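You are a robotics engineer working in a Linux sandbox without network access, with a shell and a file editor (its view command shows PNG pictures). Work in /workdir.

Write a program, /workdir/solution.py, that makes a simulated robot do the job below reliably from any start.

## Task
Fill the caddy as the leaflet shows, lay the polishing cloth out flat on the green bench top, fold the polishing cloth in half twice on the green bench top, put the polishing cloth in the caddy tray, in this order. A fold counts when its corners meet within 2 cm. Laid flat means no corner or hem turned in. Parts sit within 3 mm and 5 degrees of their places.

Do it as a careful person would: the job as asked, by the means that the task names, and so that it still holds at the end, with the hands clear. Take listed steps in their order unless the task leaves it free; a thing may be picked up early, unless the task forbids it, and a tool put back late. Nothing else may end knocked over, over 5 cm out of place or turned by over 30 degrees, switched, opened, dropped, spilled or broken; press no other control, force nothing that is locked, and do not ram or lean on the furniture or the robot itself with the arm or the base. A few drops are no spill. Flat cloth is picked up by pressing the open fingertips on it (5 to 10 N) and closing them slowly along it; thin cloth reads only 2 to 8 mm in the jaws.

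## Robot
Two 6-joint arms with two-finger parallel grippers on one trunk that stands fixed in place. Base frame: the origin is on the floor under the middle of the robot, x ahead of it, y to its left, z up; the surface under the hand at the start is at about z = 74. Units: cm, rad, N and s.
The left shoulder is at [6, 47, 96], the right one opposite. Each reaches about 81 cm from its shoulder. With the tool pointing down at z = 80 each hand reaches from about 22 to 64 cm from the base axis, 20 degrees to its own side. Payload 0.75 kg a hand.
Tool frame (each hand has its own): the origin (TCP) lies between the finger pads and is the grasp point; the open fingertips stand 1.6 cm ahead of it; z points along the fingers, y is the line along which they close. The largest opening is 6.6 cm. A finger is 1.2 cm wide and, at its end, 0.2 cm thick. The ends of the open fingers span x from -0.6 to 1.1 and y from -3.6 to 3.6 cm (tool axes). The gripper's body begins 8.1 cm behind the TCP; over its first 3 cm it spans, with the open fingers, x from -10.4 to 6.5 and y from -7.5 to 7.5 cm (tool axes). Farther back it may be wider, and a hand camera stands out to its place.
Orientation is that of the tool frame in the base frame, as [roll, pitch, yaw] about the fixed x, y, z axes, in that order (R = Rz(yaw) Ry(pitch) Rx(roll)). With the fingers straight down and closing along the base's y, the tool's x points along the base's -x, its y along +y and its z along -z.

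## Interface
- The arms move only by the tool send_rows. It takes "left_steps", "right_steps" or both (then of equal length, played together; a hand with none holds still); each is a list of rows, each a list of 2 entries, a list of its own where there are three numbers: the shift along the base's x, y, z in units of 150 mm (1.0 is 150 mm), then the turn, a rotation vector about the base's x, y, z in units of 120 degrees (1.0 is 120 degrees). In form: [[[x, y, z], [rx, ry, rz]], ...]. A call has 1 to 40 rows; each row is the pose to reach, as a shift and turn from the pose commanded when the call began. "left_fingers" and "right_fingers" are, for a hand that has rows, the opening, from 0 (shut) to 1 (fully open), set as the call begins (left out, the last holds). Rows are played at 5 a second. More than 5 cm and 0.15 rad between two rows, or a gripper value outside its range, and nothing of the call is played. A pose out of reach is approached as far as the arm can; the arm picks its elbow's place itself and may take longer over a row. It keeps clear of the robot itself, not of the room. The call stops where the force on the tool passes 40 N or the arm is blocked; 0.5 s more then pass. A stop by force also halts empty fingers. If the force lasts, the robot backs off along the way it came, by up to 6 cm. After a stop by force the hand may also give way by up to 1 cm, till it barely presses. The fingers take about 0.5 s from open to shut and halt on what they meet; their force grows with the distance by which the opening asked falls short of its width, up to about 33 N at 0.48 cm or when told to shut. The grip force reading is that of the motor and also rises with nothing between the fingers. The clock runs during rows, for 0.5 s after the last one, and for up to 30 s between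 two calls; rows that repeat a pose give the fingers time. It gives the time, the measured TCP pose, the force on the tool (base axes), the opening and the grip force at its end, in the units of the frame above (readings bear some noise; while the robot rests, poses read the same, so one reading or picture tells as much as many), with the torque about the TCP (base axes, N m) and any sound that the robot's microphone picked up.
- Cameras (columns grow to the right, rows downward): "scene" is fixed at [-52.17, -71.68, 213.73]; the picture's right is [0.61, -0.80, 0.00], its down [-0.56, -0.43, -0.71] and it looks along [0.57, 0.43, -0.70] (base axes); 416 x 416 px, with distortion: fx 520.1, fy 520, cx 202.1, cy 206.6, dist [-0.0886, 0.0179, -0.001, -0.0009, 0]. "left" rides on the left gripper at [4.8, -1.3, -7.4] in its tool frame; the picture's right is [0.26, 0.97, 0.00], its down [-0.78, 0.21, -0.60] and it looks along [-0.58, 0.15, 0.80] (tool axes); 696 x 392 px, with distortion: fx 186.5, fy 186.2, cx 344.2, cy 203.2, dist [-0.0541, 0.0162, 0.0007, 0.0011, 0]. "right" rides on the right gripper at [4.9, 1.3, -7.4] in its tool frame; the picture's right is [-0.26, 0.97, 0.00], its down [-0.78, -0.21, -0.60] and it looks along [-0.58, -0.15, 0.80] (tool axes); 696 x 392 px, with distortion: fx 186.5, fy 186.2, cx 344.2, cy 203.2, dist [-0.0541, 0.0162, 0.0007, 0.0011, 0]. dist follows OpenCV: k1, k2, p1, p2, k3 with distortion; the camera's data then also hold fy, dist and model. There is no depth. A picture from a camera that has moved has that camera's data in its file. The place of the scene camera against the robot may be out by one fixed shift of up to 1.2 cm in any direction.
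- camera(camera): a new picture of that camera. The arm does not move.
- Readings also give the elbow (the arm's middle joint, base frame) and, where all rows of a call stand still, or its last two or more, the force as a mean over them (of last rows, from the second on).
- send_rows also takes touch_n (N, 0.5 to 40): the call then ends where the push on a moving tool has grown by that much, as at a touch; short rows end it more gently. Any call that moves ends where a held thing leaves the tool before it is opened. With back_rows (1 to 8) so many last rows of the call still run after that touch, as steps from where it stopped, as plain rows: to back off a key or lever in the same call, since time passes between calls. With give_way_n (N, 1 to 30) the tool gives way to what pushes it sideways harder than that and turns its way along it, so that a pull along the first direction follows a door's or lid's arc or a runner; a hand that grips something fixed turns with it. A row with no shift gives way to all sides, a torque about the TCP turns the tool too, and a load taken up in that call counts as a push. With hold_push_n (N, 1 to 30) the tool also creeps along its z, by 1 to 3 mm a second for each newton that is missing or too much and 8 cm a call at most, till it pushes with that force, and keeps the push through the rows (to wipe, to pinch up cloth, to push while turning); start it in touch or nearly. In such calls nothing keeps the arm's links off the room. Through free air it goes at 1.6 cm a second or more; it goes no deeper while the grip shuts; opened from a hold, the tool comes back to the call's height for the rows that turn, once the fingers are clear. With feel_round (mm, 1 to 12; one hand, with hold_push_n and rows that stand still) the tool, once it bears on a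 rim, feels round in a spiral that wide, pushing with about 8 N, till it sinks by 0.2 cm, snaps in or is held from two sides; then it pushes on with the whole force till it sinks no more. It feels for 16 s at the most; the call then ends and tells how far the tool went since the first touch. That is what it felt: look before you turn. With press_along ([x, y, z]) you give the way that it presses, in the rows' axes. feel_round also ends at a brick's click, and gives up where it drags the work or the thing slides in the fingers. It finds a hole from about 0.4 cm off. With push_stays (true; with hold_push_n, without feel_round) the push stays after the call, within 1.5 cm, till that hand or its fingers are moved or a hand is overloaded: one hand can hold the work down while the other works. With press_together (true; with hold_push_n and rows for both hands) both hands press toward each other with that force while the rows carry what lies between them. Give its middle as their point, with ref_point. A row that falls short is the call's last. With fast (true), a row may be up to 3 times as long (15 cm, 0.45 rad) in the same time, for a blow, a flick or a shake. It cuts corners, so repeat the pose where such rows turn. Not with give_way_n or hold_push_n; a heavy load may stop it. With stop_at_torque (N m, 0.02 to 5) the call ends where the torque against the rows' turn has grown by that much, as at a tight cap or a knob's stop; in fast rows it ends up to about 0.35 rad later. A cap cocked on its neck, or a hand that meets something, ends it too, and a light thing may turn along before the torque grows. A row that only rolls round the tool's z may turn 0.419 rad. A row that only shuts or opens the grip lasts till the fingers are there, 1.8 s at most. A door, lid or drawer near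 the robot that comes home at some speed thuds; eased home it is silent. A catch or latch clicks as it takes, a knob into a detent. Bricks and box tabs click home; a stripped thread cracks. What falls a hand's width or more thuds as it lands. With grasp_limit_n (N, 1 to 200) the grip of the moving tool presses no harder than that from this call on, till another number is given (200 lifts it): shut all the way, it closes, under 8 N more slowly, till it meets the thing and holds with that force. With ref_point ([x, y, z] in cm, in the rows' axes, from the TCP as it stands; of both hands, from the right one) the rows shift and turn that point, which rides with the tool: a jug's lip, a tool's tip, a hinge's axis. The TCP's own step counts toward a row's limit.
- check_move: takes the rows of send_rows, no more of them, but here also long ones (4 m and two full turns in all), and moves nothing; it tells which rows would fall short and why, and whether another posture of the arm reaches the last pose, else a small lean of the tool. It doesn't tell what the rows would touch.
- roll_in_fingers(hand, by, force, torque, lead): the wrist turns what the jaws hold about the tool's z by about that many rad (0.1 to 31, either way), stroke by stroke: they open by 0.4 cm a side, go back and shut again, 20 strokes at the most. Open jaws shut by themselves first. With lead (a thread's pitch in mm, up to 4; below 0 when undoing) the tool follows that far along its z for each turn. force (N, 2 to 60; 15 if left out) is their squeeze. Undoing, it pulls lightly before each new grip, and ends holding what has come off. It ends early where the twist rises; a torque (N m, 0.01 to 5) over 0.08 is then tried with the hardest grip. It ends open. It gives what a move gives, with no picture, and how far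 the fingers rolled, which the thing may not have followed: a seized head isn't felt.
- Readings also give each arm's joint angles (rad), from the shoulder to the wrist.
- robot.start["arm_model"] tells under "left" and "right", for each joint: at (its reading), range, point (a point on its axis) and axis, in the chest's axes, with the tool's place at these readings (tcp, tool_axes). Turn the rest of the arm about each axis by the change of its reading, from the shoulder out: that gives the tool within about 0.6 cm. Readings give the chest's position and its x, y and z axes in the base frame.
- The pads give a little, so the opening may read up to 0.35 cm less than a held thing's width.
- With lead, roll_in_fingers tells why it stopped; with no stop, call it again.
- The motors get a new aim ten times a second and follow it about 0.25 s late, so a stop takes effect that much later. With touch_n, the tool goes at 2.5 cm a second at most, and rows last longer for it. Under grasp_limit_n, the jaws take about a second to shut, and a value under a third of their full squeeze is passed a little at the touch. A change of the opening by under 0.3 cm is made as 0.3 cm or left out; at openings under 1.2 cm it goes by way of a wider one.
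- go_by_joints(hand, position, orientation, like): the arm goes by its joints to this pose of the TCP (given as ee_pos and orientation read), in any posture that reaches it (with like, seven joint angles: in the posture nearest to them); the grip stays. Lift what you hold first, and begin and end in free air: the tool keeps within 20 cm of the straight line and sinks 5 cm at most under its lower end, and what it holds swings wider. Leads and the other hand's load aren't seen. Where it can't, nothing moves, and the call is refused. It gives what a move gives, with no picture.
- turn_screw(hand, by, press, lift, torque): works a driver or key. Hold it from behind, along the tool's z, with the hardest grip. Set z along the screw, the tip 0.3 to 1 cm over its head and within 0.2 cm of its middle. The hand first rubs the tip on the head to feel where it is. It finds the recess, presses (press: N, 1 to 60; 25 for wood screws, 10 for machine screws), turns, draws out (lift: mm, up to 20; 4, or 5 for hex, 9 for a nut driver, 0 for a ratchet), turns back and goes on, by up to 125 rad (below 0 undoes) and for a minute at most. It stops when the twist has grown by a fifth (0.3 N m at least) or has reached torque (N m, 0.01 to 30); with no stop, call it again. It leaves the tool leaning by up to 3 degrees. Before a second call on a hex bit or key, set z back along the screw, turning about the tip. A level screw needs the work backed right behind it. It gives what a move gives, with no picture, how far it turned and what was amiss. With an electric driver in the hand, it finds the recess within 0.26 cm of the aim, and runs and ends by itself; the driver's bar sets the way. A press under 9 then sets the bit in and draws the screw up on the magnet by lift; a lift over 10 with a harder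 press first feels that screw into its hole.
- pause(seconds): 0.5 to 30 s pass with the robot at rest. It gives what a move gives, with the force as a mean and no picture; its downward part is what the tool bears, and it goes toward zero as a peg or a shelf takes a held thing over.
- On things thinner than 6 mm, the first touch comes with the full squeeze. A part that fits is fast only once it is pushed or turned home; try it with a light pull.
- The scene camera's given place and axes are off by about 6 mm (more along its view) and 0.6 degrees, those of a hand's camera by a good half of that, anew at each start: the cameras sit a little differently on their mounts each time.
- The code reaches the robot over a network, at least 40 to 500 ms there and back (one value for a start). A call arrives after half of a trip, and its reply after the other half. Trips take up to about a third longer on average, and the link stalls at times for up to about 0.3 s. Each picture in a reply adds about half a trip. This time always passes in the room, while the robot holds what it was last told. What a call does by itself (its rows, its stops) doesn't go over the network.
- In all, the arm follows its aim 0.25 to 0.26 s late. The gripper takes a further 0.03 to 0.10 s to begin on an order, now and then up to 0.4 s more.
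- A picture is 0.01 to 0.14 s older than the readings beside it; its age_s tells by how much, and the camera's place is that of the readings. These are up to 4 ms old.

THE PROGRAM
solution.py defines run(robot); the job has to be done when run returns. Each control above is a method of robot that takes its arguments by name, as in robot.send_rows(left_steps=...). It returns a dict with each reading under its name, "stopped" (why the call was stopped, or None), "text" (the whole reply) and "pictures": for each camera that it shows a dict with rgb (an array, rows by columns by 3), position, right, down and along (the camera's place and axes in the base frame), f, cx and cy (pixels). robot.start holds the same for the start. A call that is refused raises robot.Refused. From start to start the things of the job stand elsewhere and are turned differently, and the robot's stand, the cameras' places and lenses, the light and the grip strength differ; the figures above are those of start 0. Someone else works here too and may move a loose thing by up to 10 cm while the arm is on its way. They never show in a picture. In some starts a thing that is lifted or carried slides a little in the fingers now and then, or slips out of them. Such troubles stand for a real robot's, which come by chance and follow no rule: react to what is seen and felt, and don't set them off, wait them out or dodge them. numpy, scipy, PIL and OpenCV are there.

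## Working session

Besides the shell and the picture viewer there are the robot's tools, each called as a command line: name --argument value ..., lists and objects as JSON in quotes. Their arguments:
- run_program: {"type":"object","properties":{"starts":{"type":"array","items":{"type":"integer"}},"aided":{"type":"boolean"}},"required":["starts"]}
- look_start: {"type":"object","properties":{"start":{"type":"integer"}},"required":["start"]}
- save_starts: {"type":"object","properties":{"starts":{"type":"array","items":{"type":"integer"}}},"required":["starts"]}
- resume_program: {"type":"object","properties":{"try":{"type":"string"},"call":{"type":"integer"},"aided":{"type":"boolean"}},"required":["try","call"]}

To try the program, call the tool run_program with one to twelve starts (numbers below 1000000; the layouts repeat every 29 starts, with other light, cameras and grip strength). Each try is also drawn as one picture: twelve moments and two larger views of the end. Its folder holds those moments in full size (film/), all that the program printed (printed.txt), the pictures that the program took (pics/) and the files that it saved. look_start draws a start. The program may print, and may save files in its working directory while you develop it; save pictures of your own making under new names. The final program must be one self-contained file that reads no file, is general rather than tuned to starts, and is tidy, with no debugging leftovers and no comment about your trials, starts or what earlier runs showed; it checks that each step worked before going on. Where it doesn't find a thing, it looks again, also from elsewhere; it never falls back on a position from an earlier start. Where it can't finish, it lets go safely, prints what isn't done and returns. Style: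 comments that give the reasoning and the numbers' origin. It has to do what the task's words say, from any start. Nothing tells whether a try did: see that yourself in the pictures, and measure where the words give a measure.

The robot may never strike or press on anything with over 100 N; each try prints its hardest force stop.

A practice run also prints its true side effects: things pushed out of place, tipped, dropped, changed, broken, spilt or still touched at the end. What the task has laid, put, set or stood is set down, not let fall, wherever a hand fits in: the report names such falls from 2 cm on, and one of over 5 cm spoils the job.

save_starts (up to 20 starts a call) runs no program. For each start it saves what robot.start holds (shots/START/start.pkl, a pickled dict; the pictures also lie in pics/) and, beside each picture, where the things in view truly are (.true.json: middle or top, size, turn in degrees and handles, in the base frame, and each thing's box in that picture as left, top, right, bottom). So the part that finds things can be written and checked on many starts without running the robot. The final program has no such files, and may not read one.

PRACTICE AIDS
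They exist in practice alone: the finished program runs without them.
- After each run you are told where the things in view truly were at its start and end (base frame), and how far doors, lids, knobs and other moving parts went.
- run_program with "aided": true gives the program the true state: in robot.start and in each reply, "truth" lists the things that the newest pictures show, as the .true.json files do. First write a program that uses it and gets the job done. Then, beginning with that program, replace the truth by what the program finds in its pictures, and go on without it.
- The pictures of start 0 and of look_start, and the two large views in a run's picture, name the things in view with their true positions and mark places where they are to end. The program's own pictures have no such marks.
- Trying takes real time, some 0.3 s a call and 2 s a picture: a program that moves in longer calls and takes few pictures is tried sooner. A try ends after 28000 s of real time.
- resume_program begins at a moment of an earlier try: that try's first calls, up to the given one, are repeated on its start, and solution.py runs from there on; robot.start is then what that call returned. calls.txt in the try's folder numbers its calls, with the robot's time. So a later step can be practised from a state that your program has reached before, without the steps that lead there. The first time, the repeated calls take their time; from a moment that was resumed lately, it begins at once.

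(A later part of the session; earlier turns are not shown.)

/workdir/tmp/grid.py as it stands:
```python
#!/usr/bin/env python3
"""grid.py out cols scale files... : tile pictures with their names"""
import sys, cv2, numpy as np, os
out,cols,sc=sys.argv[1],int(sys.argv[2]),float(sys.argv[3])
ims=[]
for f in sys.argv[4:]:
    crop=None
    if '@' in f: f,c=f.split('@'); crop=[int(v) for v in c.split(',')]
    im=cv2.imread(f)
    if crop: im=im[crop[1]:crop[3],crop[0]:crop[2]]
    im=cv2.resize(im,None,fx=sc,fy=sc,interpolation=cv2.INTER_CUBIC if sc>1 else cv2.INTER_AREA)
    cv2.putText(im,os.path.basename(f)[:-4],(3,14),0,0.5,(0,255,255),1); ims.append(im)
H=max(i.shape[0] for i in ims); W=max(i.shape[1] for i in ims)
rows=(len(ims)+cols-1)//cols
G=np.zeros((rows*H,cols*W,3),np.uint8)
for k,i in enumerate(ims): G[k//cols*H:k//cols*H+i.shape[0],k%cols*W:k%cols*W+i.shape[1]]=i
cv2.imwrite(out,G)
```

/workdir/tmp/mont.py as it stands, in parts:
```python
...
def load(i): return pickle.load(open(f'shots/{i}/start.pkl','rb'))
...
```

View /workdir/tmp/v.png

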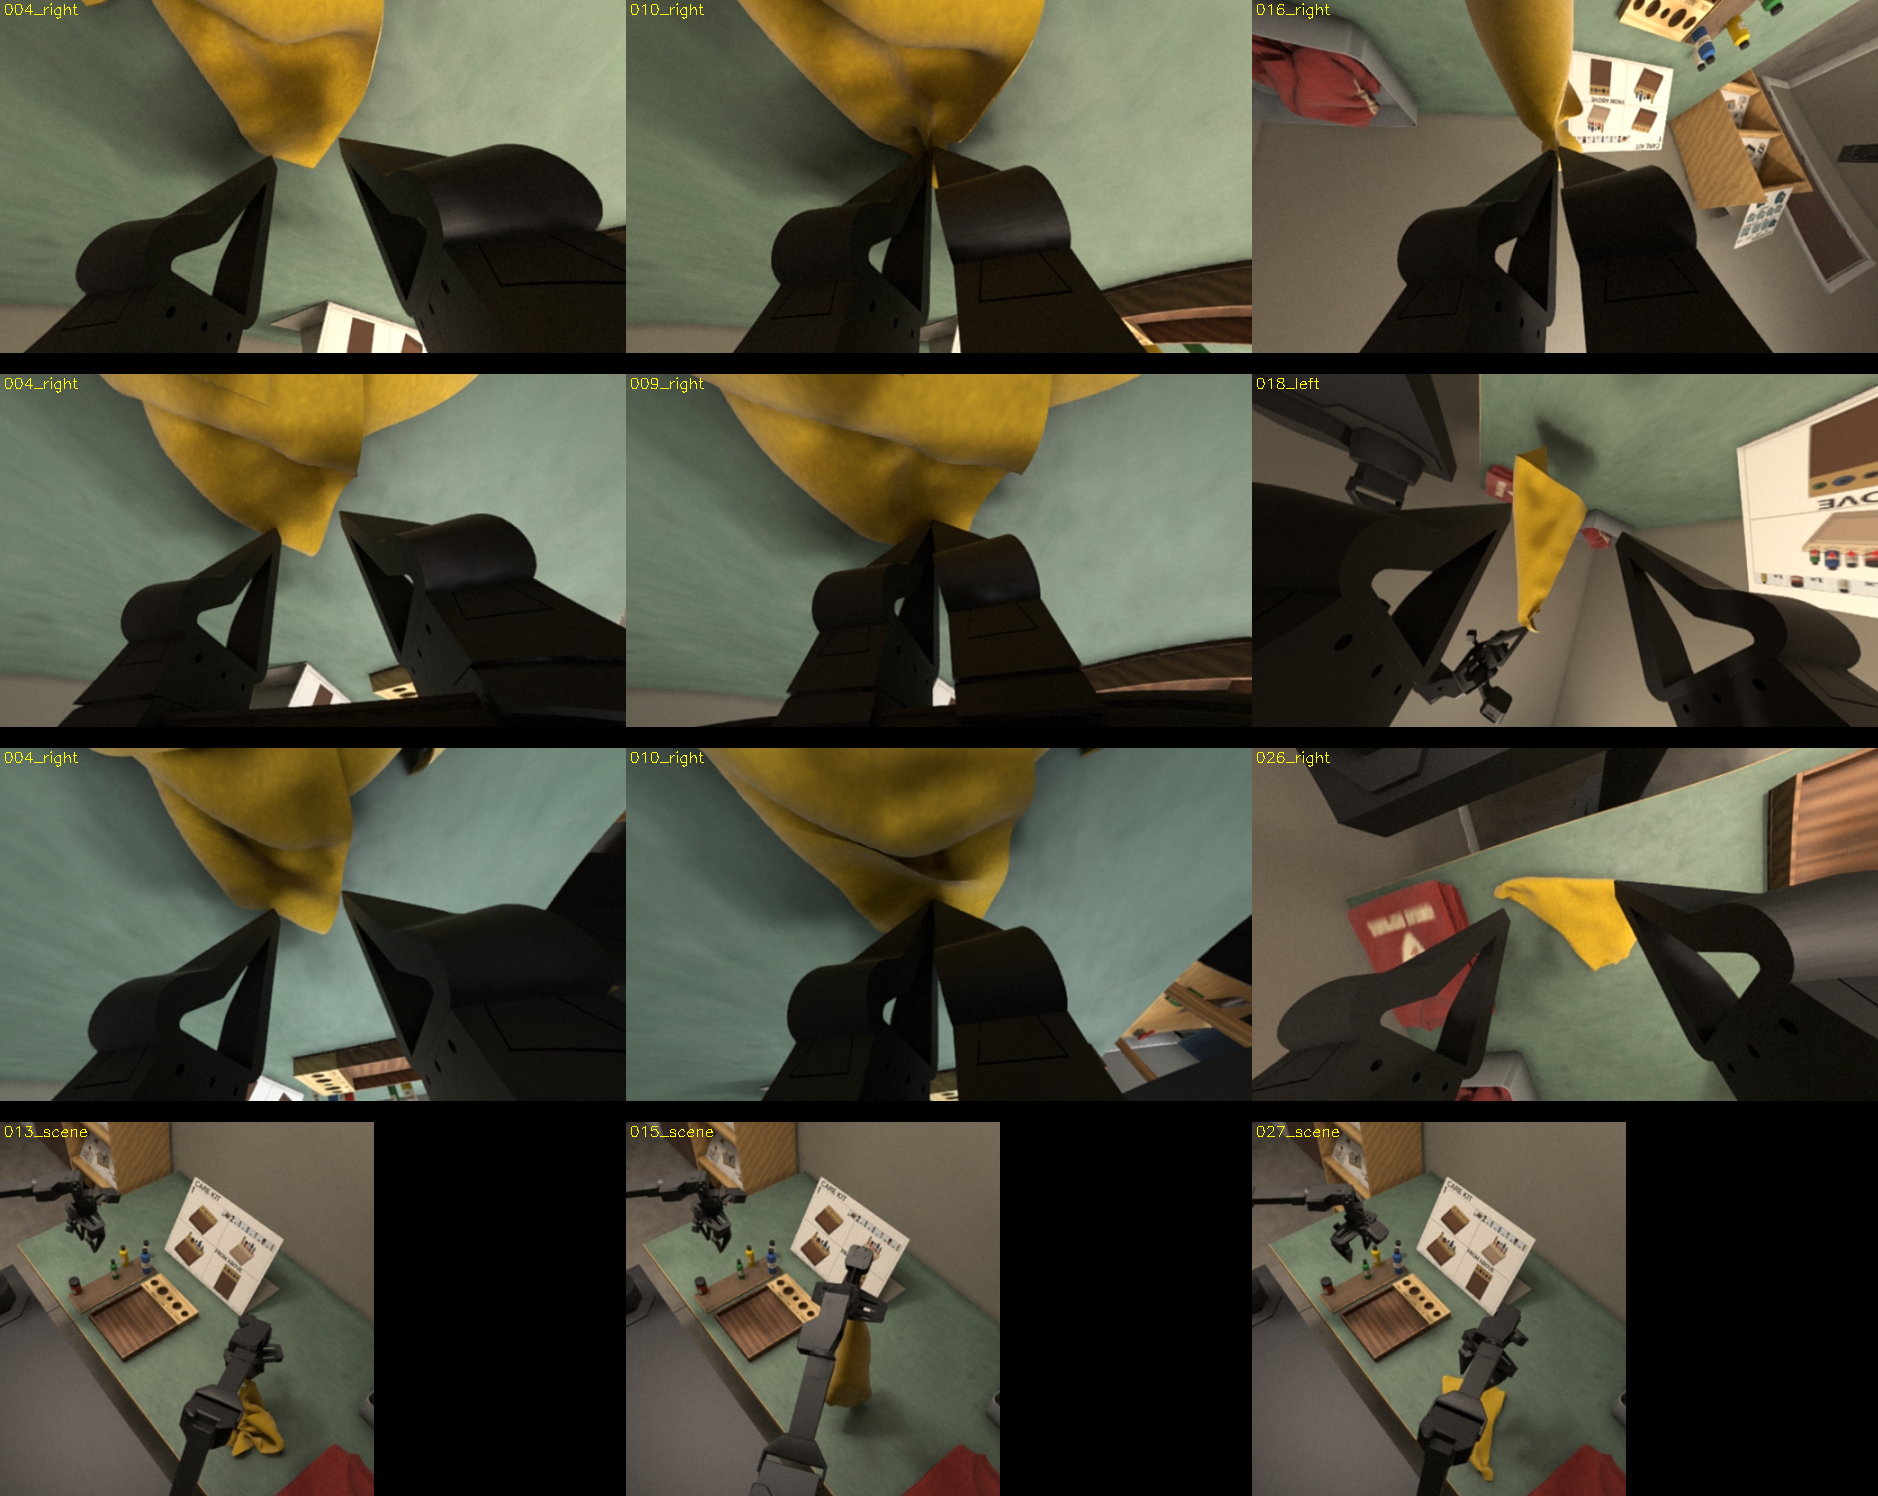

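```bash
cd /workdir; python3 - <<'E'
import pickle
L=pickle.load(open('runs/005_start2/log.pkl','rb'))
for d in L[5:12]:
    t=[t for t in d['truth'] if 'polish' in t['name']] if isinstance(d['truth'],list) else d['truth'].keys()
    print(d['n'],d['kind'],t[0]['own_corners'][3] if t else None)
L=pickle.load(open('runs/005_start6/log.pkl','rb')); print(L[6]['text'][-700:])
E
cat > src/a_geom.py <<'E'
import cv2
import numpy as np
from scipy.ndimage import gaussian_filter1d
from scipy.optimize import least_squares
from scipy.spatial.transform import Rotation

# Lengths are in cm and angles in rad unless a name or a comment says degrees.

BENCH_Z = 74.0                        # the bench top, from the robot's description
UP = np.array([0.0, 0.0, 1.0])


class Trouble(Exception):
    """A step that could not be done, with the reason."""


# ---------------------------------------------------------------- geometry

def rot_x(a):
    c, s = np.cos(a), np.sin(a)
    return np.array([[1, 0, 0], [0, c, -s], [0, s, c]])


def rot_y(a):
    c, s = np.cos(a), np.sin(a)
    return np.array([[c, 0, s], [0, 1, 0], [-s, 0, c]])


def rot_z(a):
    c, s = np.cos(a), np.sin(a)
    return np.array([[c, -s, 0], [s, c, 0], [0, 0, 1]])


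def rot_of(vector):
    return cv2.Rodrigues(np.asarray(vector, float))[0]


def vector_of(rot):
    return Rotation.from_matrix(rot).as_rotvec()


def wrap(a, period=2 * np.pi):
    return (a + period / 2) % period - period / 2


def norm(v):
    return np.linalg.norm(v, axis=-1)


def unit(v):
    v = np.asarray(v, float)
    return v / (norm(v)[..., None] + 1e-12)


def heading(v):
    return np.arctan2(v[1], v[0])


def flat(angle):
    """The level unit vector with this heading."""
    return np.array([np.cos(angle), np.sin(angle), 0.0])


def at_height(p, z):
    return np.array([p[0], p[1], z], float)


def tool(yaw, tilt=0.0, roll=0.0):
    """Fingers down, raised by tilt toward the heading yaw, then rolled about themselves.

    Without roll the jaws close level and across that heading, and the camera is behind them.
    """
    return rot_z(yaw) @ rot_y(-tilt) @ np.diag([-1.0, 1.0, -1.0]) @ rot_z(roll)


def blend(a, b, t):
    """The pose (position, rotation) a share t of the way from a to b."""
    return a[0] + (b[0] - a[0]) * t, rot_of(vector_of(b[1] @ a[1].T) * t) @ a[1]


def eased(count):
    """Shares of a way for count rows: slow at both ends, so the soft joints don't overshoot."""
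    speed = np.minimum(1.0, np.minimum(np.arange(1, count + 1) / 2, np.arange(count, 0, -1) / 3))
    return np.cumsum(speed) / speed.sum()


# ---------------------------------------------------------------- arms

# Link lengths as robot.start["arm_model"] gives them.
UPPER_ARM = np.array([5.955, 0.0, 30.0])
FOREARM, WRIST_TO_TCP = 30.0, 20.0
LINK_TO_TOOL = np.array([[0.0, 0.0, 1.0], [0.0, 1.0, 0.0], [-1.0, 0.0, 0.0]])
TIP = 1.6                             # the fingertips stand this far ahead of the TCP
MAX_OPENING = 6.6
# Half the width of each joint's friction band: how far the command must lead before it moves.
FRICTION = np.radians([0.15, 0.85, 0.48, 0.2, 0.2, 0.18])


class Arm:
    """One arm: its kinematics, its state and the corrections found for its readings."""

    def __init__(self, name, start):
        self.name = name
        self.side = 1.0 if name == "left" else -1.0
        model = start["arm_model"][name]
        self.shoulder = np.array(start["chest position"]) + model["point"][1]
        self.limits = np.delete(np.array(model["range"]), 2, axis=0)    # the third is a dummy
        self.offsets = np.zeros(6)    # true joint angles less the read ones
        self.mount = np.zeros(6)      # shift and turn of the camera on its mount (tool axes)
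        self.lead = np.zeros(6)       # the side of its friction band on which each joint rests
        self.read(start)
        self.command = self.forward(self.q)
        self.goal = self.pose

    def links(self, q):
        """Elbow, wrist, TCP and the tool's rotation at the joint angles q."""
        turn = -self.side
        rot = rot_z(turn * q[0]) @ rot_y(q[1])
        elbow = self.shoulder + rot @ UPPER_ARM
        rot = rot @ rot_y(q[2] - np.pi / 2)
        wrist = elbow + rot[:, 0] * FOREARM
        rot = rot @ rot_x(turn * q[3]) @ rot_y(q[4]) @ rot_x(turn * q[5])
        return elbow, wrist, wrist + rot[:, 0] * WRIST_TO_TCP, rot @ LINK_TO_TOOL

    def forward(self, q):
        return self.links(q)[2:]

    def inverse(self, pose, like=None):
        """Joint angles for a pose, elbow up and the wrist nearest to like; None out of reach."""
        turn = -self.side
        w = pose[0] - pose[1][:, 2] * WRIST_TO_TCP - self.shoulder
        out, upper = np.hypot(w[0], w[1]), norm(UPPER_ARM)
        cosine = (upper ** 2 + w @ w - FOREARM ** 2) / (2 * upper * norm(w))
        if abs(cosine) > 1:
            return None
        rise = np.arctan2(w[2], out) + np.arccos(cosine)
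        fore = np.arctan2(w[2] - upper * np.sin(rise), out - upper * np.cos(rise))
        q1 = np.pi / 2 - np.arctan2(UPPER_ARM[0], UPPER_ARM[2]) - rise
        m = (rot_z(heading(w)) @ rot_y(-fore)).T @ pose[1] @ LINK_TO_TOOL.T
        q = np.array([turn * heading(w), q1, np.pi / 2 - fore - q1,
                      turn * np.arctan2(m[1, 0], -m[2, 0]), np.arccos(np.clip(m[0, 0], -1, 1)),
                      turn * np.arctan2(m[0, 1], m[0, 2])])
        flipped = np.r_[q[:3], wrap(q[3] + np.pi), -q[4], wrap(q[5] + np.pi)]
        if like is None:              # the forearm rolled as little as possible
            return q if abs(q[3]) <= np.pi / 2 else flipped
        return min((q, flipped), key=lambda c: np.abs(c - like).sum())

    def reaches(self, pose, like=None):
        """Whether the pose is in reach with some margin to the stretched arm and the limits."""
        q = self.inverse(pose, like)
        return (q is not None and q[2] > 0.42
                and np.all(q > self.limits[:, 0] + 0.1) and np.all(q < self.limits[:, 1] - 0.1))

    def read(self, reply):
        value = lambda key: reply[self.name + "_" + key]
        self.q = np.delete(np.array(value("joint angles")), 2)
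        # The pose is read more finely than the angles are, so the angles are refined from it.
        fine = self.inverse((np.array(value("ee_pos")),
                             Rotation.from_euler("xyz", value("orientation")).as_matrix()), self.q)
        if fine is not None and np.abs(fine - self.q).max() < 0.006:
            self.q = fine
        self.width = value("gripper_width")
        self.grip = value("grip_force")
        self.force = np.array(value("force"))

    @property
    def angles(self):
        return self.q + self.offsets

    @property
    def pose(self):
        """Where the tool truly is, as far as the calibration knows."""
        return self.forward(self.angles)

    def bearing(self, point):
        return heading(point - self.shoulder)

    def line(self, *poses, speed=15.0):
        """Joint angles, one set a row, for straight moves through the poses at speed cm/s."""
        poses = [self.goal, *poses]
        spans = [max(norm(b[0] - a[0]) / (speed / 5), norm(vector_of(b[1] @ a[1].T)) / 0.11, 1e-6)
                 for a, b in zip(poses, poses[1:])]
        ends = np.r_[0, np.cumsum(spans)]
        path = []
        for t in eased(int(np.ceil(ends[-1] + 1.5)) if ends[-1] > 0.3 else 1) * ends[-1]:
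            i = min(np.searchsorted(ends, t, "right"), len(spans)) - 1
            path.append(blend(poses[i], poses[i + 1], (t - ends[i]) / spans[i]))
        return self.follow(path)

    def follow(self, poses):
        path, q = [], self.angles
        for pose in poses:
            q = self.inverse(pose, q)
            if q is None:
                raise Trouble(f"the {self.name} hand can't reach {np.round(pose[0])}")
            path.append(q)
        return path

    def swing(self, *poses, speed=18.0):
        """Like line, but straight in the joints: safe through the wrist's singular posture."""
        qs = [self.angles] + [self.inverse(pose) for pose in poses]
        if any(q is None for q in qs):
            raise Trouble(f"the {self.name} hand can't reach {np.round(poses[-1][0])}")
        dense = np.vstack([np.linspace(a, b, 20)[:-1] for a, b in zip(qs, qs[1:])] + [qs[-1]])
        way = [self.forward(q) for q in dense]
        ends = np.r_[0, np.cumsum([max(norm(b[0] - a[0]) / (speed / 5), np.abs(dq).max() / 0.2,
                                       norm(vector_of(b[1] @ a[1].T)) / 0.11, 1e-6)
                                   for a, b, dq in zip(way, way[1:], np.diff(dense, axis=0))])]
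        shares = eased(int(np.ceil(ends[-1] + 1.5))) * ends[-1]
        return list(np.array([np.interp(shares, ends, column) for column in dense.T]).T)

    def commands(self, path):
        """The poses to command for a path: each joint is led by its friction band."""
        out, before = [], self.angles
        for q in path:
            moving = np.abs(q - before) > 4e-4
            self.lead = np.where(moving, np.sign(q - before), self.lead)
            before = np.where(moving, q, before)
            out.append(self.forward(q - self.offsets + FRICTION * self.lead))
        return out

    def resync(self):
        """Take the command to be what it must be if the arm rests freely where it is read."""
        self.command = self.forward(self.q + FRICTION * self.lead)


class Rig:
    """The robot's calls, in true poses."""

    def __init__(self, robot):
        self.robot = robot
        self.left, self.right = Arm("left", robot.start), Arm("right", robot.start)
        self.arms = (self.left, self.right)

    def update(self, reply):
        for arm in self.arms:
            arm.read(reply)

    def play(self, paths, opening=None, hold=0, free=True, **options):
        """Play {arm: path} together and return why the robot stopped, or None.

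        opening is {arm: cm}; hold repeats the last row; free=False says that the hand may
        lean on something, so that where it rests tells nothing about its command.
        """
        count = max(len(path) for path in paths.values())
        plans = {}
        for arm, path in paths.items():
            path = np.array([arm.angles, *path])
            shares = np.linspace(0, len(path) - 1, count + 1)[1:]
            rows = np.array([np.interp(shares, np.arange(len(path)), c) for c in path.T]).T
            plans[arm] = [arm.command] + arm.commands(rows)
            arm.goal = arm.forward(rows[-1])
        # A row may be 5 cm and 0.15 rad long at most; longer ones are cut for both hands alike.
        cuts = [max(int(max(norm(p[i + 1][0] - p[i][0]) / 4.9,
                            norm(vector_of(p[i + 1][1] @ p[i][1].T)) / 0.147)) + 1
                    for p in plans.values()) for i in range(count)]
        for arm, p in plans.items():
            plans[arm] = [blend(p[i], p[i + 1], (k + 1) / n)
                          for i, n in enumerate(cuts) for k in range(n)] + p[-1:] * hold
        for arm, cm in (opening or {}).items():
            options[arm.name + "_fingers"] = float(np.clip(cm / MAX_OPENING, 0, 1))
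        stopped = None
        for first in range(0, sum(cuts) + hold, 40):
            for arm, plan in plans.items():
                chunk, (p0, rot0) = plan[first:first + 40], arm.command
                options[arm.name + "_steps"] = [
                    [((p - p0) / 15).tolist(), (vector_of(rot @ rot0.T) / np.radians(120)).tolist()]
                    for p, rot in chunk]
                arm.command = chunk[-1]
            reply = self.robot.send_rows(**options)
            self.update(reply)
            stopped = reply["stopped"]
            if stopped:
                break
        for arm in plans:
            if free or stopped:
                arm.resync()
            if stopped:
                arm.goal = arm.pose
        return stopped

    def move(self, arm, *poses, speed=15.0, opening=None, **options):
        return self.play({arm: arm.line(*poses, speed=speed)},
                         None if opening is None else {arm: opening}, **options)

    def swing(self, arm, *poses, speed=18.0, opening=None, **options):
        return self.play({arm: arm.swing(*poses, speed=speed)},
                         None if opening is None else {arm: opening}, **options)

    def jaws(self, arm, opening, rows=3, **options):
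        """Open or shut the jaws with the command left as it is."""
        reply = self.robot.send_rows(**{
            arm.name + "_steps": [[[0, 0, 0], [0, 0, 0]]] * rows,
            arm.name + "_fingers": float(np.clip(opening / MAX_OPENING, 0, 1))}, **options)
        self.update(reply)

    def settle(self, arm, pose, tolerance=0.1, tries=4):
        """Correct the last millimetres, in free air, till the tool is at the pose."""
        for _ in range(tries):
            now = arm.pose
            if norm(now[0] - pose[0]) + 8 * norm(vector_of(now[1] @ pose[1].T)) < tolerance:
                break
            self.play({arm: arm.follow([pose])}, hold=1)
E
cat > src/dbg.py <<'E'
import pickle, time
class Spy:
    """development only: logs every call"""
    def __init__(s,robot): s._r=robot; s.start=robot.start; s.Refused=robot.Refused; s.log=[]; s.last=robot.start; s.t=0
    def __getattr__(s,name):
        f=getattr(s._r,name)
        def call(**k):
            r=f(**k); s.last=r; s.t=r.get('time_s',s.t)
            d={a:b for a,b in r.items() if a!='pictures'}; d.update(call=name,args=k,n=len(s.log)+1)
            if name=='camera': d['pic']={a:b for a,b in r['pictures'][k['camera']].items() if a!='rgb'}
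            s.log.append(d); return r
        return call
    def truth(s,name):
        for d in s.log[::-1]+[s.start]:
            for t in d.get('truth') or []:
                if name in t['name']: return t
    def save(s): pickle.dump(s.log,open('log.pkl','wb'))
LOG=open('log.txt','w')
def say(*a):
    print(*[np.round(x,2).tolist() if isinstance(x,(np.ndarray,float,np.floating)) else x for x in a],file=LOG,flush=True)
def run(robot):
    spy=Spy(robot)
    try: main(spy)
    except Exception:
        import traceback; say(traceback.format_exc()); print('EXC',traceback.format_exc()[-200:])
    finally: spy.save()
E
cat > tmp/e4.py <<'E'
D=np.radians
def main(robot):
    g=Rig(robot); L,R=g.left,g.right
    def cl(c='scene'):
        robot.camera(camera=c); t=robot.truth('polishing'); say('   ',len(robot.log),c,t['own_corners'],t['lies_open'],t['top_z']); return t
    def mv(a,pose,how='move',**k):
        s=getattr(g,how)(a,pose,**k); say(len(robot.log),robot.t,a.name,how,pose[0],'err',a.pose[0]-pose[0],np.degrees(vector_of(a.pose[1]@pose[1].T)),'w',a.width,a.grip,s)
    def st(a,pose):
        for i in range(3):
            g.play({a:a.follow([pose])},hold=1); say('     settle',a.pose[0]-pose[0],np.degrees(vector_of(a.pose[1]@pose[1].T)))
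    t=cl(); m=np.array(t['centre']); cy=robot.truth('care caddy')['centre'][1]
    mv(R,(at_height(m,88),tool(0.3)),opening=6.6); st(R,(at_height(m,88),tool(0.3)))
    mv(R,(at_height(m,76.3),tool(0.3)),free=False,speed=8); g.jaws(R,0,5); say('w',R.width,R.grip)
    H=np.array([44,cy-27.,0])
    mv(R,(at_height(m,100),tool(0.3,D(20))))
    mv(R,(at_height(H,122),tool(R.bearing(H),D(60))),'swing',hold=8)
    def take(a,k,depth,into):
        for it in range(2):
            C=np.array(cl()['own_corners']); p=C[k]+into*depth; Rt=tool(a.bearing(p),D(75))
            mv(a,(p-Rt[:,2]*(14 if it==0 else 6),Rt),'swing' if it==0 else 'move',opening=6.6); cl(a.name)
        mv(a,(p+Rt[:,2]*0.3,Rt),speed=8); st(a,(p+Rt[:,2]*0.3,Rt)); cl(a.name); g.jaws(a,0,5); say('w',a.width,a.grip); cl(a.name)
    C=np.array(cl()['own_corners']); k=C[:,2].argmin()
    mv(R,(R.goal[0]+UP*(90-C[k,2]),R.goal[1]),'swing',hold=5)
    take(L,k,2.0,UP)
    p=R.goal[0]; q=L.goal[0]
    g.play({L:L.swing((at_height(H,108)+[0,8,0],tool(L.bearing(H),D(65)))),R:R.swing((at_height(H,112)+[0,-10,0],tool(R.bearing(H),D(60))))})
    g.jaws(R,6.6); mv(R,(R.goal[0]-flat(R.bearing(H))*14,R.goal[1]),'swing')
    mv(L,(at_height(H,124),tool(L.bearing(H),D(60))),'swing',hold=10)
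    C=np.array(cl()['own_corners']); cl('right')
    j=min([(k+1)%4,(k+3)%4],key=lambda j:(C[j]-C[k])@flat(R.bearing(H)))
    take(R,j,1.5,unit(C.mean(0)-C[j]))
    mid=np.array([52,cy-35,108.]); u=flat(D(105))
    def both(mid,half,tilt,speed=12):
        g.play({a:a.swing((mid+u*half*a.side,tool(a.bearing(mid+u*half*a.side),D(tilt))),speed=speed) for a in g.arms},hold=2); say('both',L.pose[0],R.pose[0],L.width,R.width,L.force,R.force)
    mid=np.array([48,cy-34,110.])
    both(mid,12.5,65); cl(); cl('right')
    both(np.array([53,cy-32,102.]),12.5,70); cl()
    both(np.array([42,cy-35,88.]),12.5,50)
    both(np.array([32,cy-37,77.]),12.5,25); cl()
    g.jaws(L,4); g.jaws(R,4)
    g.play({a:a.line((a.goal[0]+[-2,2*a.side,1],a.goal[1]),(a.goal[0]+[-2,6*a.side,15],a.goal[1])) for a in g.arms})
    mv(L,(np.array([35,30,100.]),tool(0)),'swing'); mv(R,(np.array([42,cy-34,105.]),tool(0,D(-25))),'swing',opening=0); cl('right'); cl()
E
cat src/a_geom.py src/dbg.py tmp/e4.py > solution.py
```

```text
6 go [52.8, -22.0, 74.1]
7 go [53.1, -21.6, 74.1]
8 cam [53.1, -21.6, 74.1]
9 go [50.7, -21.9, 84.4]
10 cam [50.8, -22.0, 84.4]
11 cam [50.6, -22.0, 84.4]
12 go [48.4, -17.2, 117.4]

left_wrist_torque: [-0.04, 0.01, 0.01]
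left_gripper_width: 6.59
left_grip_force: 0.1
left_joint angles: [-0.918, 0.031, 0.0, 1.529, 0.0, 1.607, -0.916]
left_elbow: [10.2, 52.5, 125.8]
right_ee_pos: [45.66, -24.04, 75.67]
right_orientation: [3.124, 0.014, -1.6]
right_force: [-0.6, -1.3, 7.6]
right_mean force: [-0.92, -1.45, 8.63]
right_wrist_torque: [0.07, -0.17, 0.01]
right_gripper_width: 0.0
right_grip_force: 1.0
right_joint angles: [0.517, 0.681, 0.0, 1.614, 0.026, 0.853, -1.042]
right_elbow: [26.41, -35.39, 115.6]
right joints allow a turn about the tool's z of: [4.014, -1.92]
chest position: [-0.0, 0.01, 96.0]
chest axes: [[1.0, 0.0, 0.0001], [0.0, 1.0, -0.0001], [-0.0001, 0.0001, 1.0]]
```

run_program --starts '[3,4,6,7]' --aided true

```text
start 3: the program ran to its end; ended at 46 s after 27 calls; force stops 0; side effects: polishing cloth is still touched; picture: runs/006_start3/film.png
truly, at the start (base frame, cm): lemon oil bottle middle [52.8, 34.0, 79.9], turned 15.0 degrees; paste wax jar middle [27.8, 47.7, 75.9], turned 2.0 degrees; nut lubricant stick middle [45.4, 44.1, 78.0], turned 90.0 degrees; lacquer gloss bottle middle [38.8, 42.2, 80.7], turned 62.0 degrees; string cleaner bottle middle [61.7, 28.7, 75.2], turned 2.0 degrees; polishing cloth middle [50.5, -34.6, 75.9], its own corners [[43.2, -30.9, 74.1], [43.2, -40.6, 74.8], [60.1, -34.5, 74.1], [49.8, -22.3, 74.1]], 25% lying open; green bench top top [64.8, -1.5, 74.0], turned 90.0 degrees; caddy tray top [40.3, 19.0, 74.6], turned -90.0 degrees; care caddy middle [44.3, 19.0, 75.6], turned -90.0 degrees
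truly, at the end (base frame, cm): lemon oil bottle middle [52.8, 34.0, 79.9], turned 15.0 degrees; paste wax jar middle [27.8, 47.7, 75.9], turned 2.0 degrees; nut lubricant stick middle [45.4, 44.1, 78.0], turned 90.0 degrees; lacquer gloss bottle middle [38.8, 42.2, 80.7], turned 62.0 degrees; string cleaner bottle middle [61.7, 28.7, 75.2], turned 2.0 degrees; polishing cloth middle [43.5, -3.5, 90.7], its own corners [[44.6, -6.8, 74.2], [47.8, -0.7, 82.7], [43.2, -0.6, 106.9], [42.6, 2.6, 86.4]], 11% lying open; green bench top top [64.8, -1.5, 74.0], turned 90.0 degrees; caddy tray top [40.3, 19.0, 74.6], turned -90.0 degrees; care caddy middle [44.3, 19.0, 75.6], turned -90.0 degrees; caddy leaflet middle [76.8, 11.1, 87.3], turned -86.0 degrees
EXC ^^^^^^^^^^^^^^^
  File "solution.py", line 203, in swing
    raise Trouble(f"the {self.name} hand can't reach {np.round(poses[-1][0])}")
<run_path>.Trouble: the left hand can't reach [ 44.  -8. 124.]

start 4: the program ran to its end; ended at 82 s after 55 calls; force stops 0; side effects: polishing cloth is still touched; picture: runs/006_start4/film.png
truly, at the start (base frame, cm): lemon oil bottle middle [41.9, 48.0, 79.9], turned 49.0 degrees; paste wax jar middle [29.7, 43.8, 78.2], turned -108.0 degrees; nut lubricant stick middle [31.9, 38.3, 77.2], turned 3.0 degrees; lacquer gloss bottle middle [52.8, 46.1, 80.7], turned 122.0 degrees; string cleaner bottle middle [55.8, 39.7, 79.7], turned 176.0 degrees; polishing cloth middle [42.6, -28.1, 75.9], its own corners [[35.7, -21.2, 74.1], [33.5, -29.8, 75.4], [43.4, -25.6, 79.2], [47.2, -18.1, 74.1]], 21% lying open; green bench top top [64.8, 3.5, 74.0], turned 90.0 degrees; caddy tray top [40.3, 24.0, 74.6], turned -90.0 degrees; care caddy middle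 [44.3, 24.0, 75.6], turned -90.0 degrees; brown work board middle [45.2, 43.5, 74.6], turned -89.0 degrees
truly, at the end (base frame, cm): lemon oil bottle middle [41.9, 48.0, 79.9], turned 49.0 degrees; paste wax jar middle [29.7, 43.8, 78.2], turned -108.0 degrees; nut lubricant stick middle [31.9, 38.3, 77.2], turned 3.0 degrees; lacquer gloss bottle middle [52.8, 46.1, 80.7], turned 122.0 degrees; string cleaner bottle middle [55.8, 39.7, 79.7], turned 176.0 degrees; polishing cloth middle [44.8, -10.9, 74.4], its own corners [[32.3, -25.8, 74.7], [26.4, -0.2, 74.2], [52.1, 7.2, 74.1], [62.3, -21.9, 74.3]], 83% lying open; green bench top top [64.8, 3.5, 74.0], turned 90.0 degrees; caddy tray top [40.3, 24.0, 74.6], turned -90.0 degrees; care caddy middle [44.3, 24.0, 75.6], turned -90.0 degrees; brown work board middle [45.2, 43.5, 74.6], turned -89.0 degrees; folded red t-shirt middle [47.9, -58.9, 74.9], turned -91.0 degrees; folded red t-shirt middle [46.2, -59.4, 76.9], turned -89.0 degrees
EXC ^^^^^^^^^^^^^^
  File "solution.py", line 203, in swing
    raise Trouble(f"the {self.name} hand can't reach {np.round(poses[-1][0])}")
<run_path>.Trouble: the right hand can't reach [ 42. -10. 105.]

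start 6: the program ran to its end; ended at 54 s after 27 calls; force stops 0; side effects: polishing cloth is still touched; picture: runs/006_start6/film.png
truly, at the start (base frame, cm): lemon oil bottle middle [37.5, 34.1, 79.9], turned 27.0 degrees; paste wax jar middle [53.5, 33.6, 78.2], turned 101.0 degrees; nut lubricant stick middle [62.3, 32.7, 78.0], turned -40.0 degrees; lacquer gloss bottle middle [58.7, 39.6, 80.7], turned -139.0 degrees; string cleaner bottle middle [40.9, 41.7, 79.7], turned 80.0 degrees; polishing cloth middle [45.3, -33.8, 76.0], its own corners [[38.0, -29.2, 74.1], [38.0, -39.3, 74.3], [54.6, -35.7, 74.1], [45.6, -21.9, 74.5]], 23% lying open; green bench top top [64.8, -1.5, 74.0], turned 90.0 degrees; caddy tray top [40.3, 19.0, 74.6], turned -90.0 degrees; care caddy middle [44.3, 19.0, 75.6], turned -90.0 degrees
truly, at the end (base frame, cm): lemon oil bottle middle [37.5, 34.1, 79.9], turned 27.0 degrees; paste wax jar middle [53.5, 33.6, 78.2], turned 101.0 degrees; nut lubricant stick middle [62.3, 32.7, 78.0], turned -40.0 degrees; lacquer gloss bottle middle [58.7, 39.6, 80.7], turned -139.0 degrees; string cleaner bottle middle [40.9, 41.7, 79.7], turned 80.0 degrees; polishing cloth middle [44.4, -2.4, 93.9], its own corners [[46.7, 3.0, 93.3], [42.2, 2.8, 108.2], [48.1, -0.4, 82.8], [44.6, -8.9, 74.3]], 13% lying open; green bench top top [64.8, -1.5, 74.0], turned 90.0 degrees; caddy tray top [40.3, 19.0, 74.6], turned -90.0 degrees; care caddy middle [44.3, 19.0, 75.6], turned -90.0 degrees
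EXC ^^^^^^^^^^^^^^^
  File "solution.py", line 203, in swing
    raise Trouble(f"the {self.name} hand can't reach {np.round(poses[-1][0])}")
<run_path>.Trouble: the left hand can't reach [ 44.  -8. 124.]

start 7: the program ran to its end; ended at 46 s after 27 calls; force stops 0; side effects: none; picture: runs/006_start7/film.png
truly, at the start (base frame, cm): lemon oil bottle middle [59.8, 38.3, 79.9], turned 170.0 degrees; paste wax jar middle [30.1, 39.0, 78.2], turned -13.0 degrees; nut lubricant stick middle [55.8, 48.2, 75.0], turned 0.0 degrees; lacquer gloss bottle middle [30.7, 51.7, 75.6], turned 180.0 degrees; string cleaner bottle middle [49.4, 39.2, 79.7], turned 95.0 degrees; polishing cloth middle [45.9, -29.5, 75.8], its own corners [[37.4, -26.8, 74.1], [37.5, -36.6, 75.2], [54.8, -28.5, 74.1], [43.7, -21.0, 74.1]], 26% lying open; green bench top top [64.8, -1.5, 74.0], turned 90.0 degrees; caddy tray top [40.3, 19.0, 74.6], turned -90.0 degrees; care caddy middle [44.3, 19.0, 75.6], turned -90.0 degrees
truly, at the end (base frame, cm): lemon oil bottle middle [59.8, 38.3, 79.9], turned 170.0 degrees; paste wax jar middle [30.1, 39.0, 78.2], turned -13.0 degrees; nut lubricant stick middle [55.8, 48.2, 75.0], turned 0.0 degrees; lacquer gloss bottle middle [30.7, 51.7, 75.6], turned 180.0 degrees; string cleaner bottle middle [49.4, 39.2, 79.7], turned 95.0 degrees; polishing cloth middle [45.1, -15.1, 75.8], its own corners [[36.0, -24.5, 74.2], [47.4, -19.1, 74.1], [54.0, -13.4, 74.7], [36.0, -12.7, 74.1]], 26% lying open; green bench top top [64.8, -1.5, 74.0], turned 90.0 degrees; caddy tray top [40.3, 19.0, 74.6], turned -90.0 degrees; care caddy middle [44.3, 19.0, 75.6], turned -90.0 degrees
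EXC ^^^^^^^^^^^^^^^
  File "solution.py", line 203, in swing
    raise Trouble(f"the {self.name} hand can't reach {np.round(poses[-1][0])}")
<run_path>.Trouble: the left hand can't reach [ 44.  -8. 124.]
```

```bash
cd /workdir; cat runs/006_start4/log.txt
```

```text
    1 scene [[35.7, -21.2, 74.1], [33.5, -29.8, 75.4], [43.4, -25.6, 79.2], [47.2, -18.1, 74.1]] 0.21 80.3
2 3.5 right move [42.6, -28.1, 88.0] err [-0.45, -0.43, -0.15] [0.53, 1.3, -0.09] w 6.6 0.0 None
     settle [0.07, 0.17, 0.06] [-0.17, -0.35, 0.15]
     settle [-0.12, 0.1, 0.04] [0.16, 0.17, 0.21]
     settle [0.13, -0.07, -0.02] [-0.04, -0.19, -0.2]
6 9.2 right move [42.6, -28.1, 76.3] err [-0.18, -0.0, 0.34] [0.37, -0.3, 0.38] w 6.6 0.1 None
w 0.57 17.5
8 15.0 right move [42.6, -28.1, 100.0] err [0.24, -0.11, 0.3] [0.11, -0.08, 0.12] w 0.45 29.1 None
9 19.5 right swing [44.0, -3.0, 122.0] err [0.28, 0.52, -0.94] [-0.16, 0.62, 0.23] w 0.42 29.0 None
    10 scene [[41.3, 3.7, 109.1], [44.2, -2.4, 108.1], [44.0, -3.8, 124.8], [47.3, 5.6, 114.7]] 0.11 124.8
11 22.8 right swing [44.0, -3.0, 103.9] err [-0.38, -0.07, -0.47] [-0.37, 0.13, -0.13] w 0.42 29.3 None
    12 scene [[40.5, 3.2, 91.5], [43.4, -2.9, 90.5], [43.2, -4.2, 107.2], [46.5, 5.1, 97.1]] 0.11 107.2
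13 27.2 left swing [35.29, 7.92, 96.12] err [-0.09, 0.17, -0.77] [0.67, 0.73, -0.41] w 6.6 0.1 None
    14 left [[40.5, 3.1, 91.4], [43.4, -2.9, 90.4], [43.2, -4.3, 107.1], [46.5, 5.1, 97.0]] 0.11 107.1
    15 scene [[40.5, 3.1, 91.4], [43.4, -2.9, 90.4], [43.2, -4.3, 107.1], [46.5, 5.1, 97.0]] 0.11 107.1
16 29.4 left move [39.92, 1.74, 93.95] err [0.09, -0.17, -0.27] [0.14, 0.14, 0.09] w 6.6 0.0 None
    17 left [[40.5, 3.1, 91.3], [43.4, -2.9, 90.3], [43.2, -4.3, 107.0], [46.5, 5.1, 96.9]] 0.11 107.0
18 31.6 left move [43.57, -3.13, 92.32] err [-0.01, 0.15, -0.03] [-0.3, -0.08, -0.08] w 6.6 0.0 None
     settle [-0.08, -0.04, -0.13] [0.24, 0.06, 0.02]
     settle [0.06, -0.13, 0.16] [-0.13, -0.21, -0.15]
     settle [0.02, 0.18, -0.1] [0.09, -0.13, 0.3]
    22 left [[42.7, 2.0, 90.6], [43.5, -3.0, 90.3], [43.2, -4.3, 107.0], [46.5, 5.1, 96.8]] 0.11 107.0
w 0.06 23.4
    24 left [[40.9, 0.8, 91.0], [43.0, -2.9, 90.4], [43.2, -4.3, 106.9], [46.4, 5.0, 96.7]] 0.11 106.9
27 43.6 right swing [34.85, -23.6, 112.0] err [0.34, -0.89, 0.7] [0.47, -0.92, -1.07] w 6.6 0.0 None
28 47.9 left swing [44.0, -3.0, 124.0] err [1.06, 0.28, -0.34] [0.53, 0.17, 1.09] w 0.06 23.5 None
    29 scene [[38.6, -4.0, 97.0], [44.8, -1.8, 124.2], [50.8, 3.0, 96.9], [42.8, -10.8, 82.8]] 0.14 125.2
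    30 right [[38.6, -3.4, 97.0], [44.8, -1.8, 124.2], [51.7, 2.5, 96.9], [42.9, -10.6, 82.8]] 0.14 125.2
    31 scene [[38.4, -2.5, 97.0], [44.8, -1.8, 124.2], [52.9, 1.7, 97.0], [42.7, -10.6, 82.8]] 0.14 125.2
32 50.7 right swing [31.55, -13.16, 101.36] err [-0.02, 0.07, -0.73] [-0.8, 0.75, 0.16] w 6.6 0.0 None
    33 right [[38.4, -4.0, 97.0], [44.8, -1.9, 124.2], [51.8, 2.2, 96.9], [42.8, -11.0, 82.9]] 0.13 125.2
    34 scene [[38.5, -3.9, 97.0], [44.8, -1.9, 124.2], [51.5, 2.3, 96.8], [42.5, -10.9, 82.9]] 0.14 125.2
35 52.7 right move [36.23, -8.33, 99.29] err [0.1, -0.07, -0.02] [-0.19, -0.24, -0.32] w 6.6 0.1 None
    36 right [[38.5, -2.5, 97.0], [44.8, -1.9, 124.2], [52.0, 2.0, 96.8], [41.5, -10.5, 82.9]] 0.14 125.2
37 54.8 right move [39.98, -3.53, 97.66] err [0.04, -0.02, -0.11] [-0.06, 0.11, 0.1] w 6.6 0.1 None
     settle [-0.17, 0.03, -0.0] [-0.15, 0.09, 0.04]
     settle [0.18, 0.06, -0.05] [0.26, -0.14, 0.16]
     settle [-0.12, -0.02, 0.16] [0.23, 0.11, 0.08]
    41 right [[40.0, -5.9, 96.8], [44.8, -1.9, 124.2], [50.7, 2.5, 96.7], [42.9, -9.4, 82.6]] 0.13 125.2
w 0.18 28.8
    43 right [[38.6, -4.7, 96.8], [44.8, -1.9, 124.2], [51.0, 2.7, 96.8], [41.7, -9.0, 82.7]] 0.13 125.2
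both [44.49, 2.53, 110.09] [51.44, -21.87, 110.28] 0.06 0.15 [6.1, -8.1, 1.3] [2.2, 1.0, -4.4]
    45 scene [[50.0, -22.6, 109.8], [43.9, 3.2, 110.5], [47.0, 4.6, 82.4], [58.7, -22.9, 83.2]] 0.2 112.6
    46 right [[50.0, -22.6, 109.8], [43.9, 3.2, 110.5], [47.2, 4.5, 82.4], [57.0, -24.0, 83.2]] 0.19 112.6
both [49.78, 4.28, 101.76] [56.11, -20.26, 101.39] 0.06 0.15 [-0.7, -1.2, 1.3] [-0.5, -1.1, 1.7]
    48 scene [[54.6, -20.9, 100.7], [48.9, 4.7, 102.0], [52.5, 7.0, 74.3], [61.7, -22.2, 74.4]] 0.22 103.6
both [38.36, 1.25, 88.38] [45.09, -23.08, 88.84] 0.06 0.15 [0.3, 0.4, 1.8] [6.1, 2.4, -4.5]
both [28.87, -0.63, 77.21] [35.08, -25.33, 77.09] 0.06 0.15 [-2.9, 5.3, 2.2] [0.6, 1.5, 1.2]
    51 scene [[33.7, -26.3, 77.8], [28.8, -0.4, 78.5], [52.1, 7.2, 74.1], [62.2, -22.0, 74.3]] 0.8 79.2
55 81.7 left swing [35.0, 30.0, 100.0] err [-0.37, -0.14, -0.03] [0.09, -0.0, -0.21] w 3.96 0.0 None
Traceback (most recent call last):
  File "solution.py", line 326, in run
    try: main(spy)
         ~~~~^^^^^
  File "solution.py", line 371, in main
    mv(L,(np.array([35,30,100.]),tool(0)),'swing'); mv(R,(np.array([42,cy-34,105.]),tool(0,D(-25))),'swing',opening=0); cl('right'); cl()
                                                    ~~^^^^^^^^^^^^^^^^^^^^^^^^^^^^^^^^^^^^^^^^^^^^^^^^^^^^^^^^^^^^^^^^
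  File "solution.py", line 336, in mv
    s=getattr(g,how)(a,pose,**k); say(len(robot.log),robot.t,a.name,how,pose[0],'err',a.pose[0]-pose[0],np.degrees(vector_of(a.pose[1]@pose[1].T)),'w',a.width,a.grip,s)
  File "solution.py", line 287, in swing
    return self.play({arm: arm.swing(*poses, speed=speed)},
                           ~~~~~~~~~^^^^^^^^^^^^^^^^^^^^^
  File "solution.py", line 203, in swing
    raise Trouble(f"the {self.name} hand can't reach {np.round(poses[-1][0])}")
<run_path>.Trouble: the right hand can't reach [ 42. -10. 105.]
```

```bash
cd /workdir; grep -h "^w\|^both" runs/006_start[367]/log.txt; A=runs/006_start4/pics; ls $A/*.png | xargs -n1 basename | tr '\n' ' '; cp runs/006_start4/film/11* tmp/end.png; tmp/grid.py tmp/v.png 3 0.8 $(ls $A/*left.png | sed -n '2,4p') $(ls $A/*right.png | sed -n '2,7p')  $(ls $A/*scene.png | tail -3)
```

```text
w 0.73 4.9
w 0.17 33.5
w 0.86 33.1
w 0.77 4.4
w 0.35 28.6
w 0.0 26.1
000_left.png 000_right.png 000_scene.png 001_scene.png 013_scene.png 015_scene.png 017_left.png 018_scene.png 020_left.png 026_left.png 028_left.png 035_scene.png 036_right.png 037_scene.png 039_right.png 040_scene.png 042_right.png 048_right.png 050_right.png 053_scene.png 054_right.png 056_scene.png 060_scene.png 
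```

View /workdir/tmp/v.png

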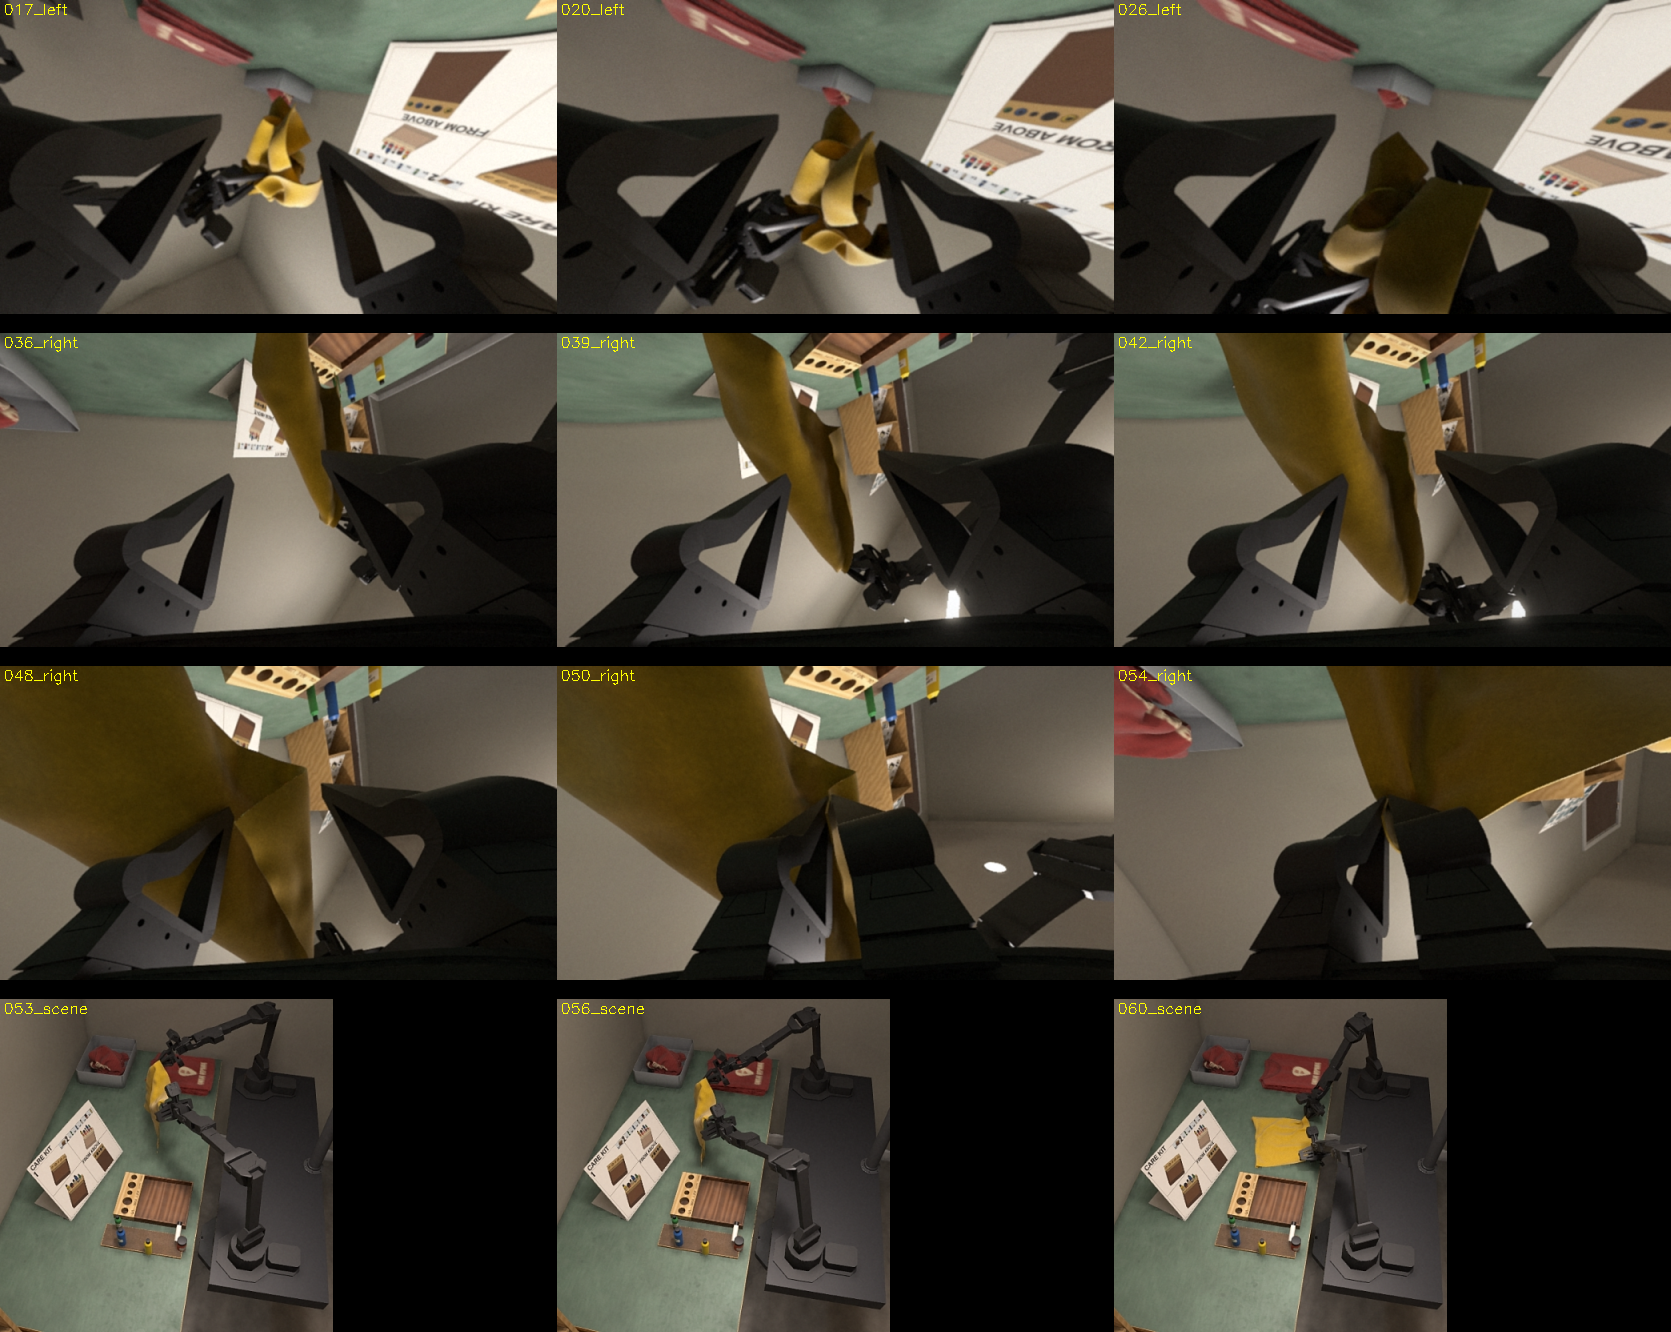

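```bash
cd /workdir; python3 -c "
from PIL import Image
im=Image.open('runs/006_start4/film.png'); print(im.size); print(Image.open('tmp/end.png').size)
w,h=im.size; im.crop((0,int(h*0.58),w,h)).save('tmp/v.png')"
```

```text
(1280, 1000)
(640, 400)
```

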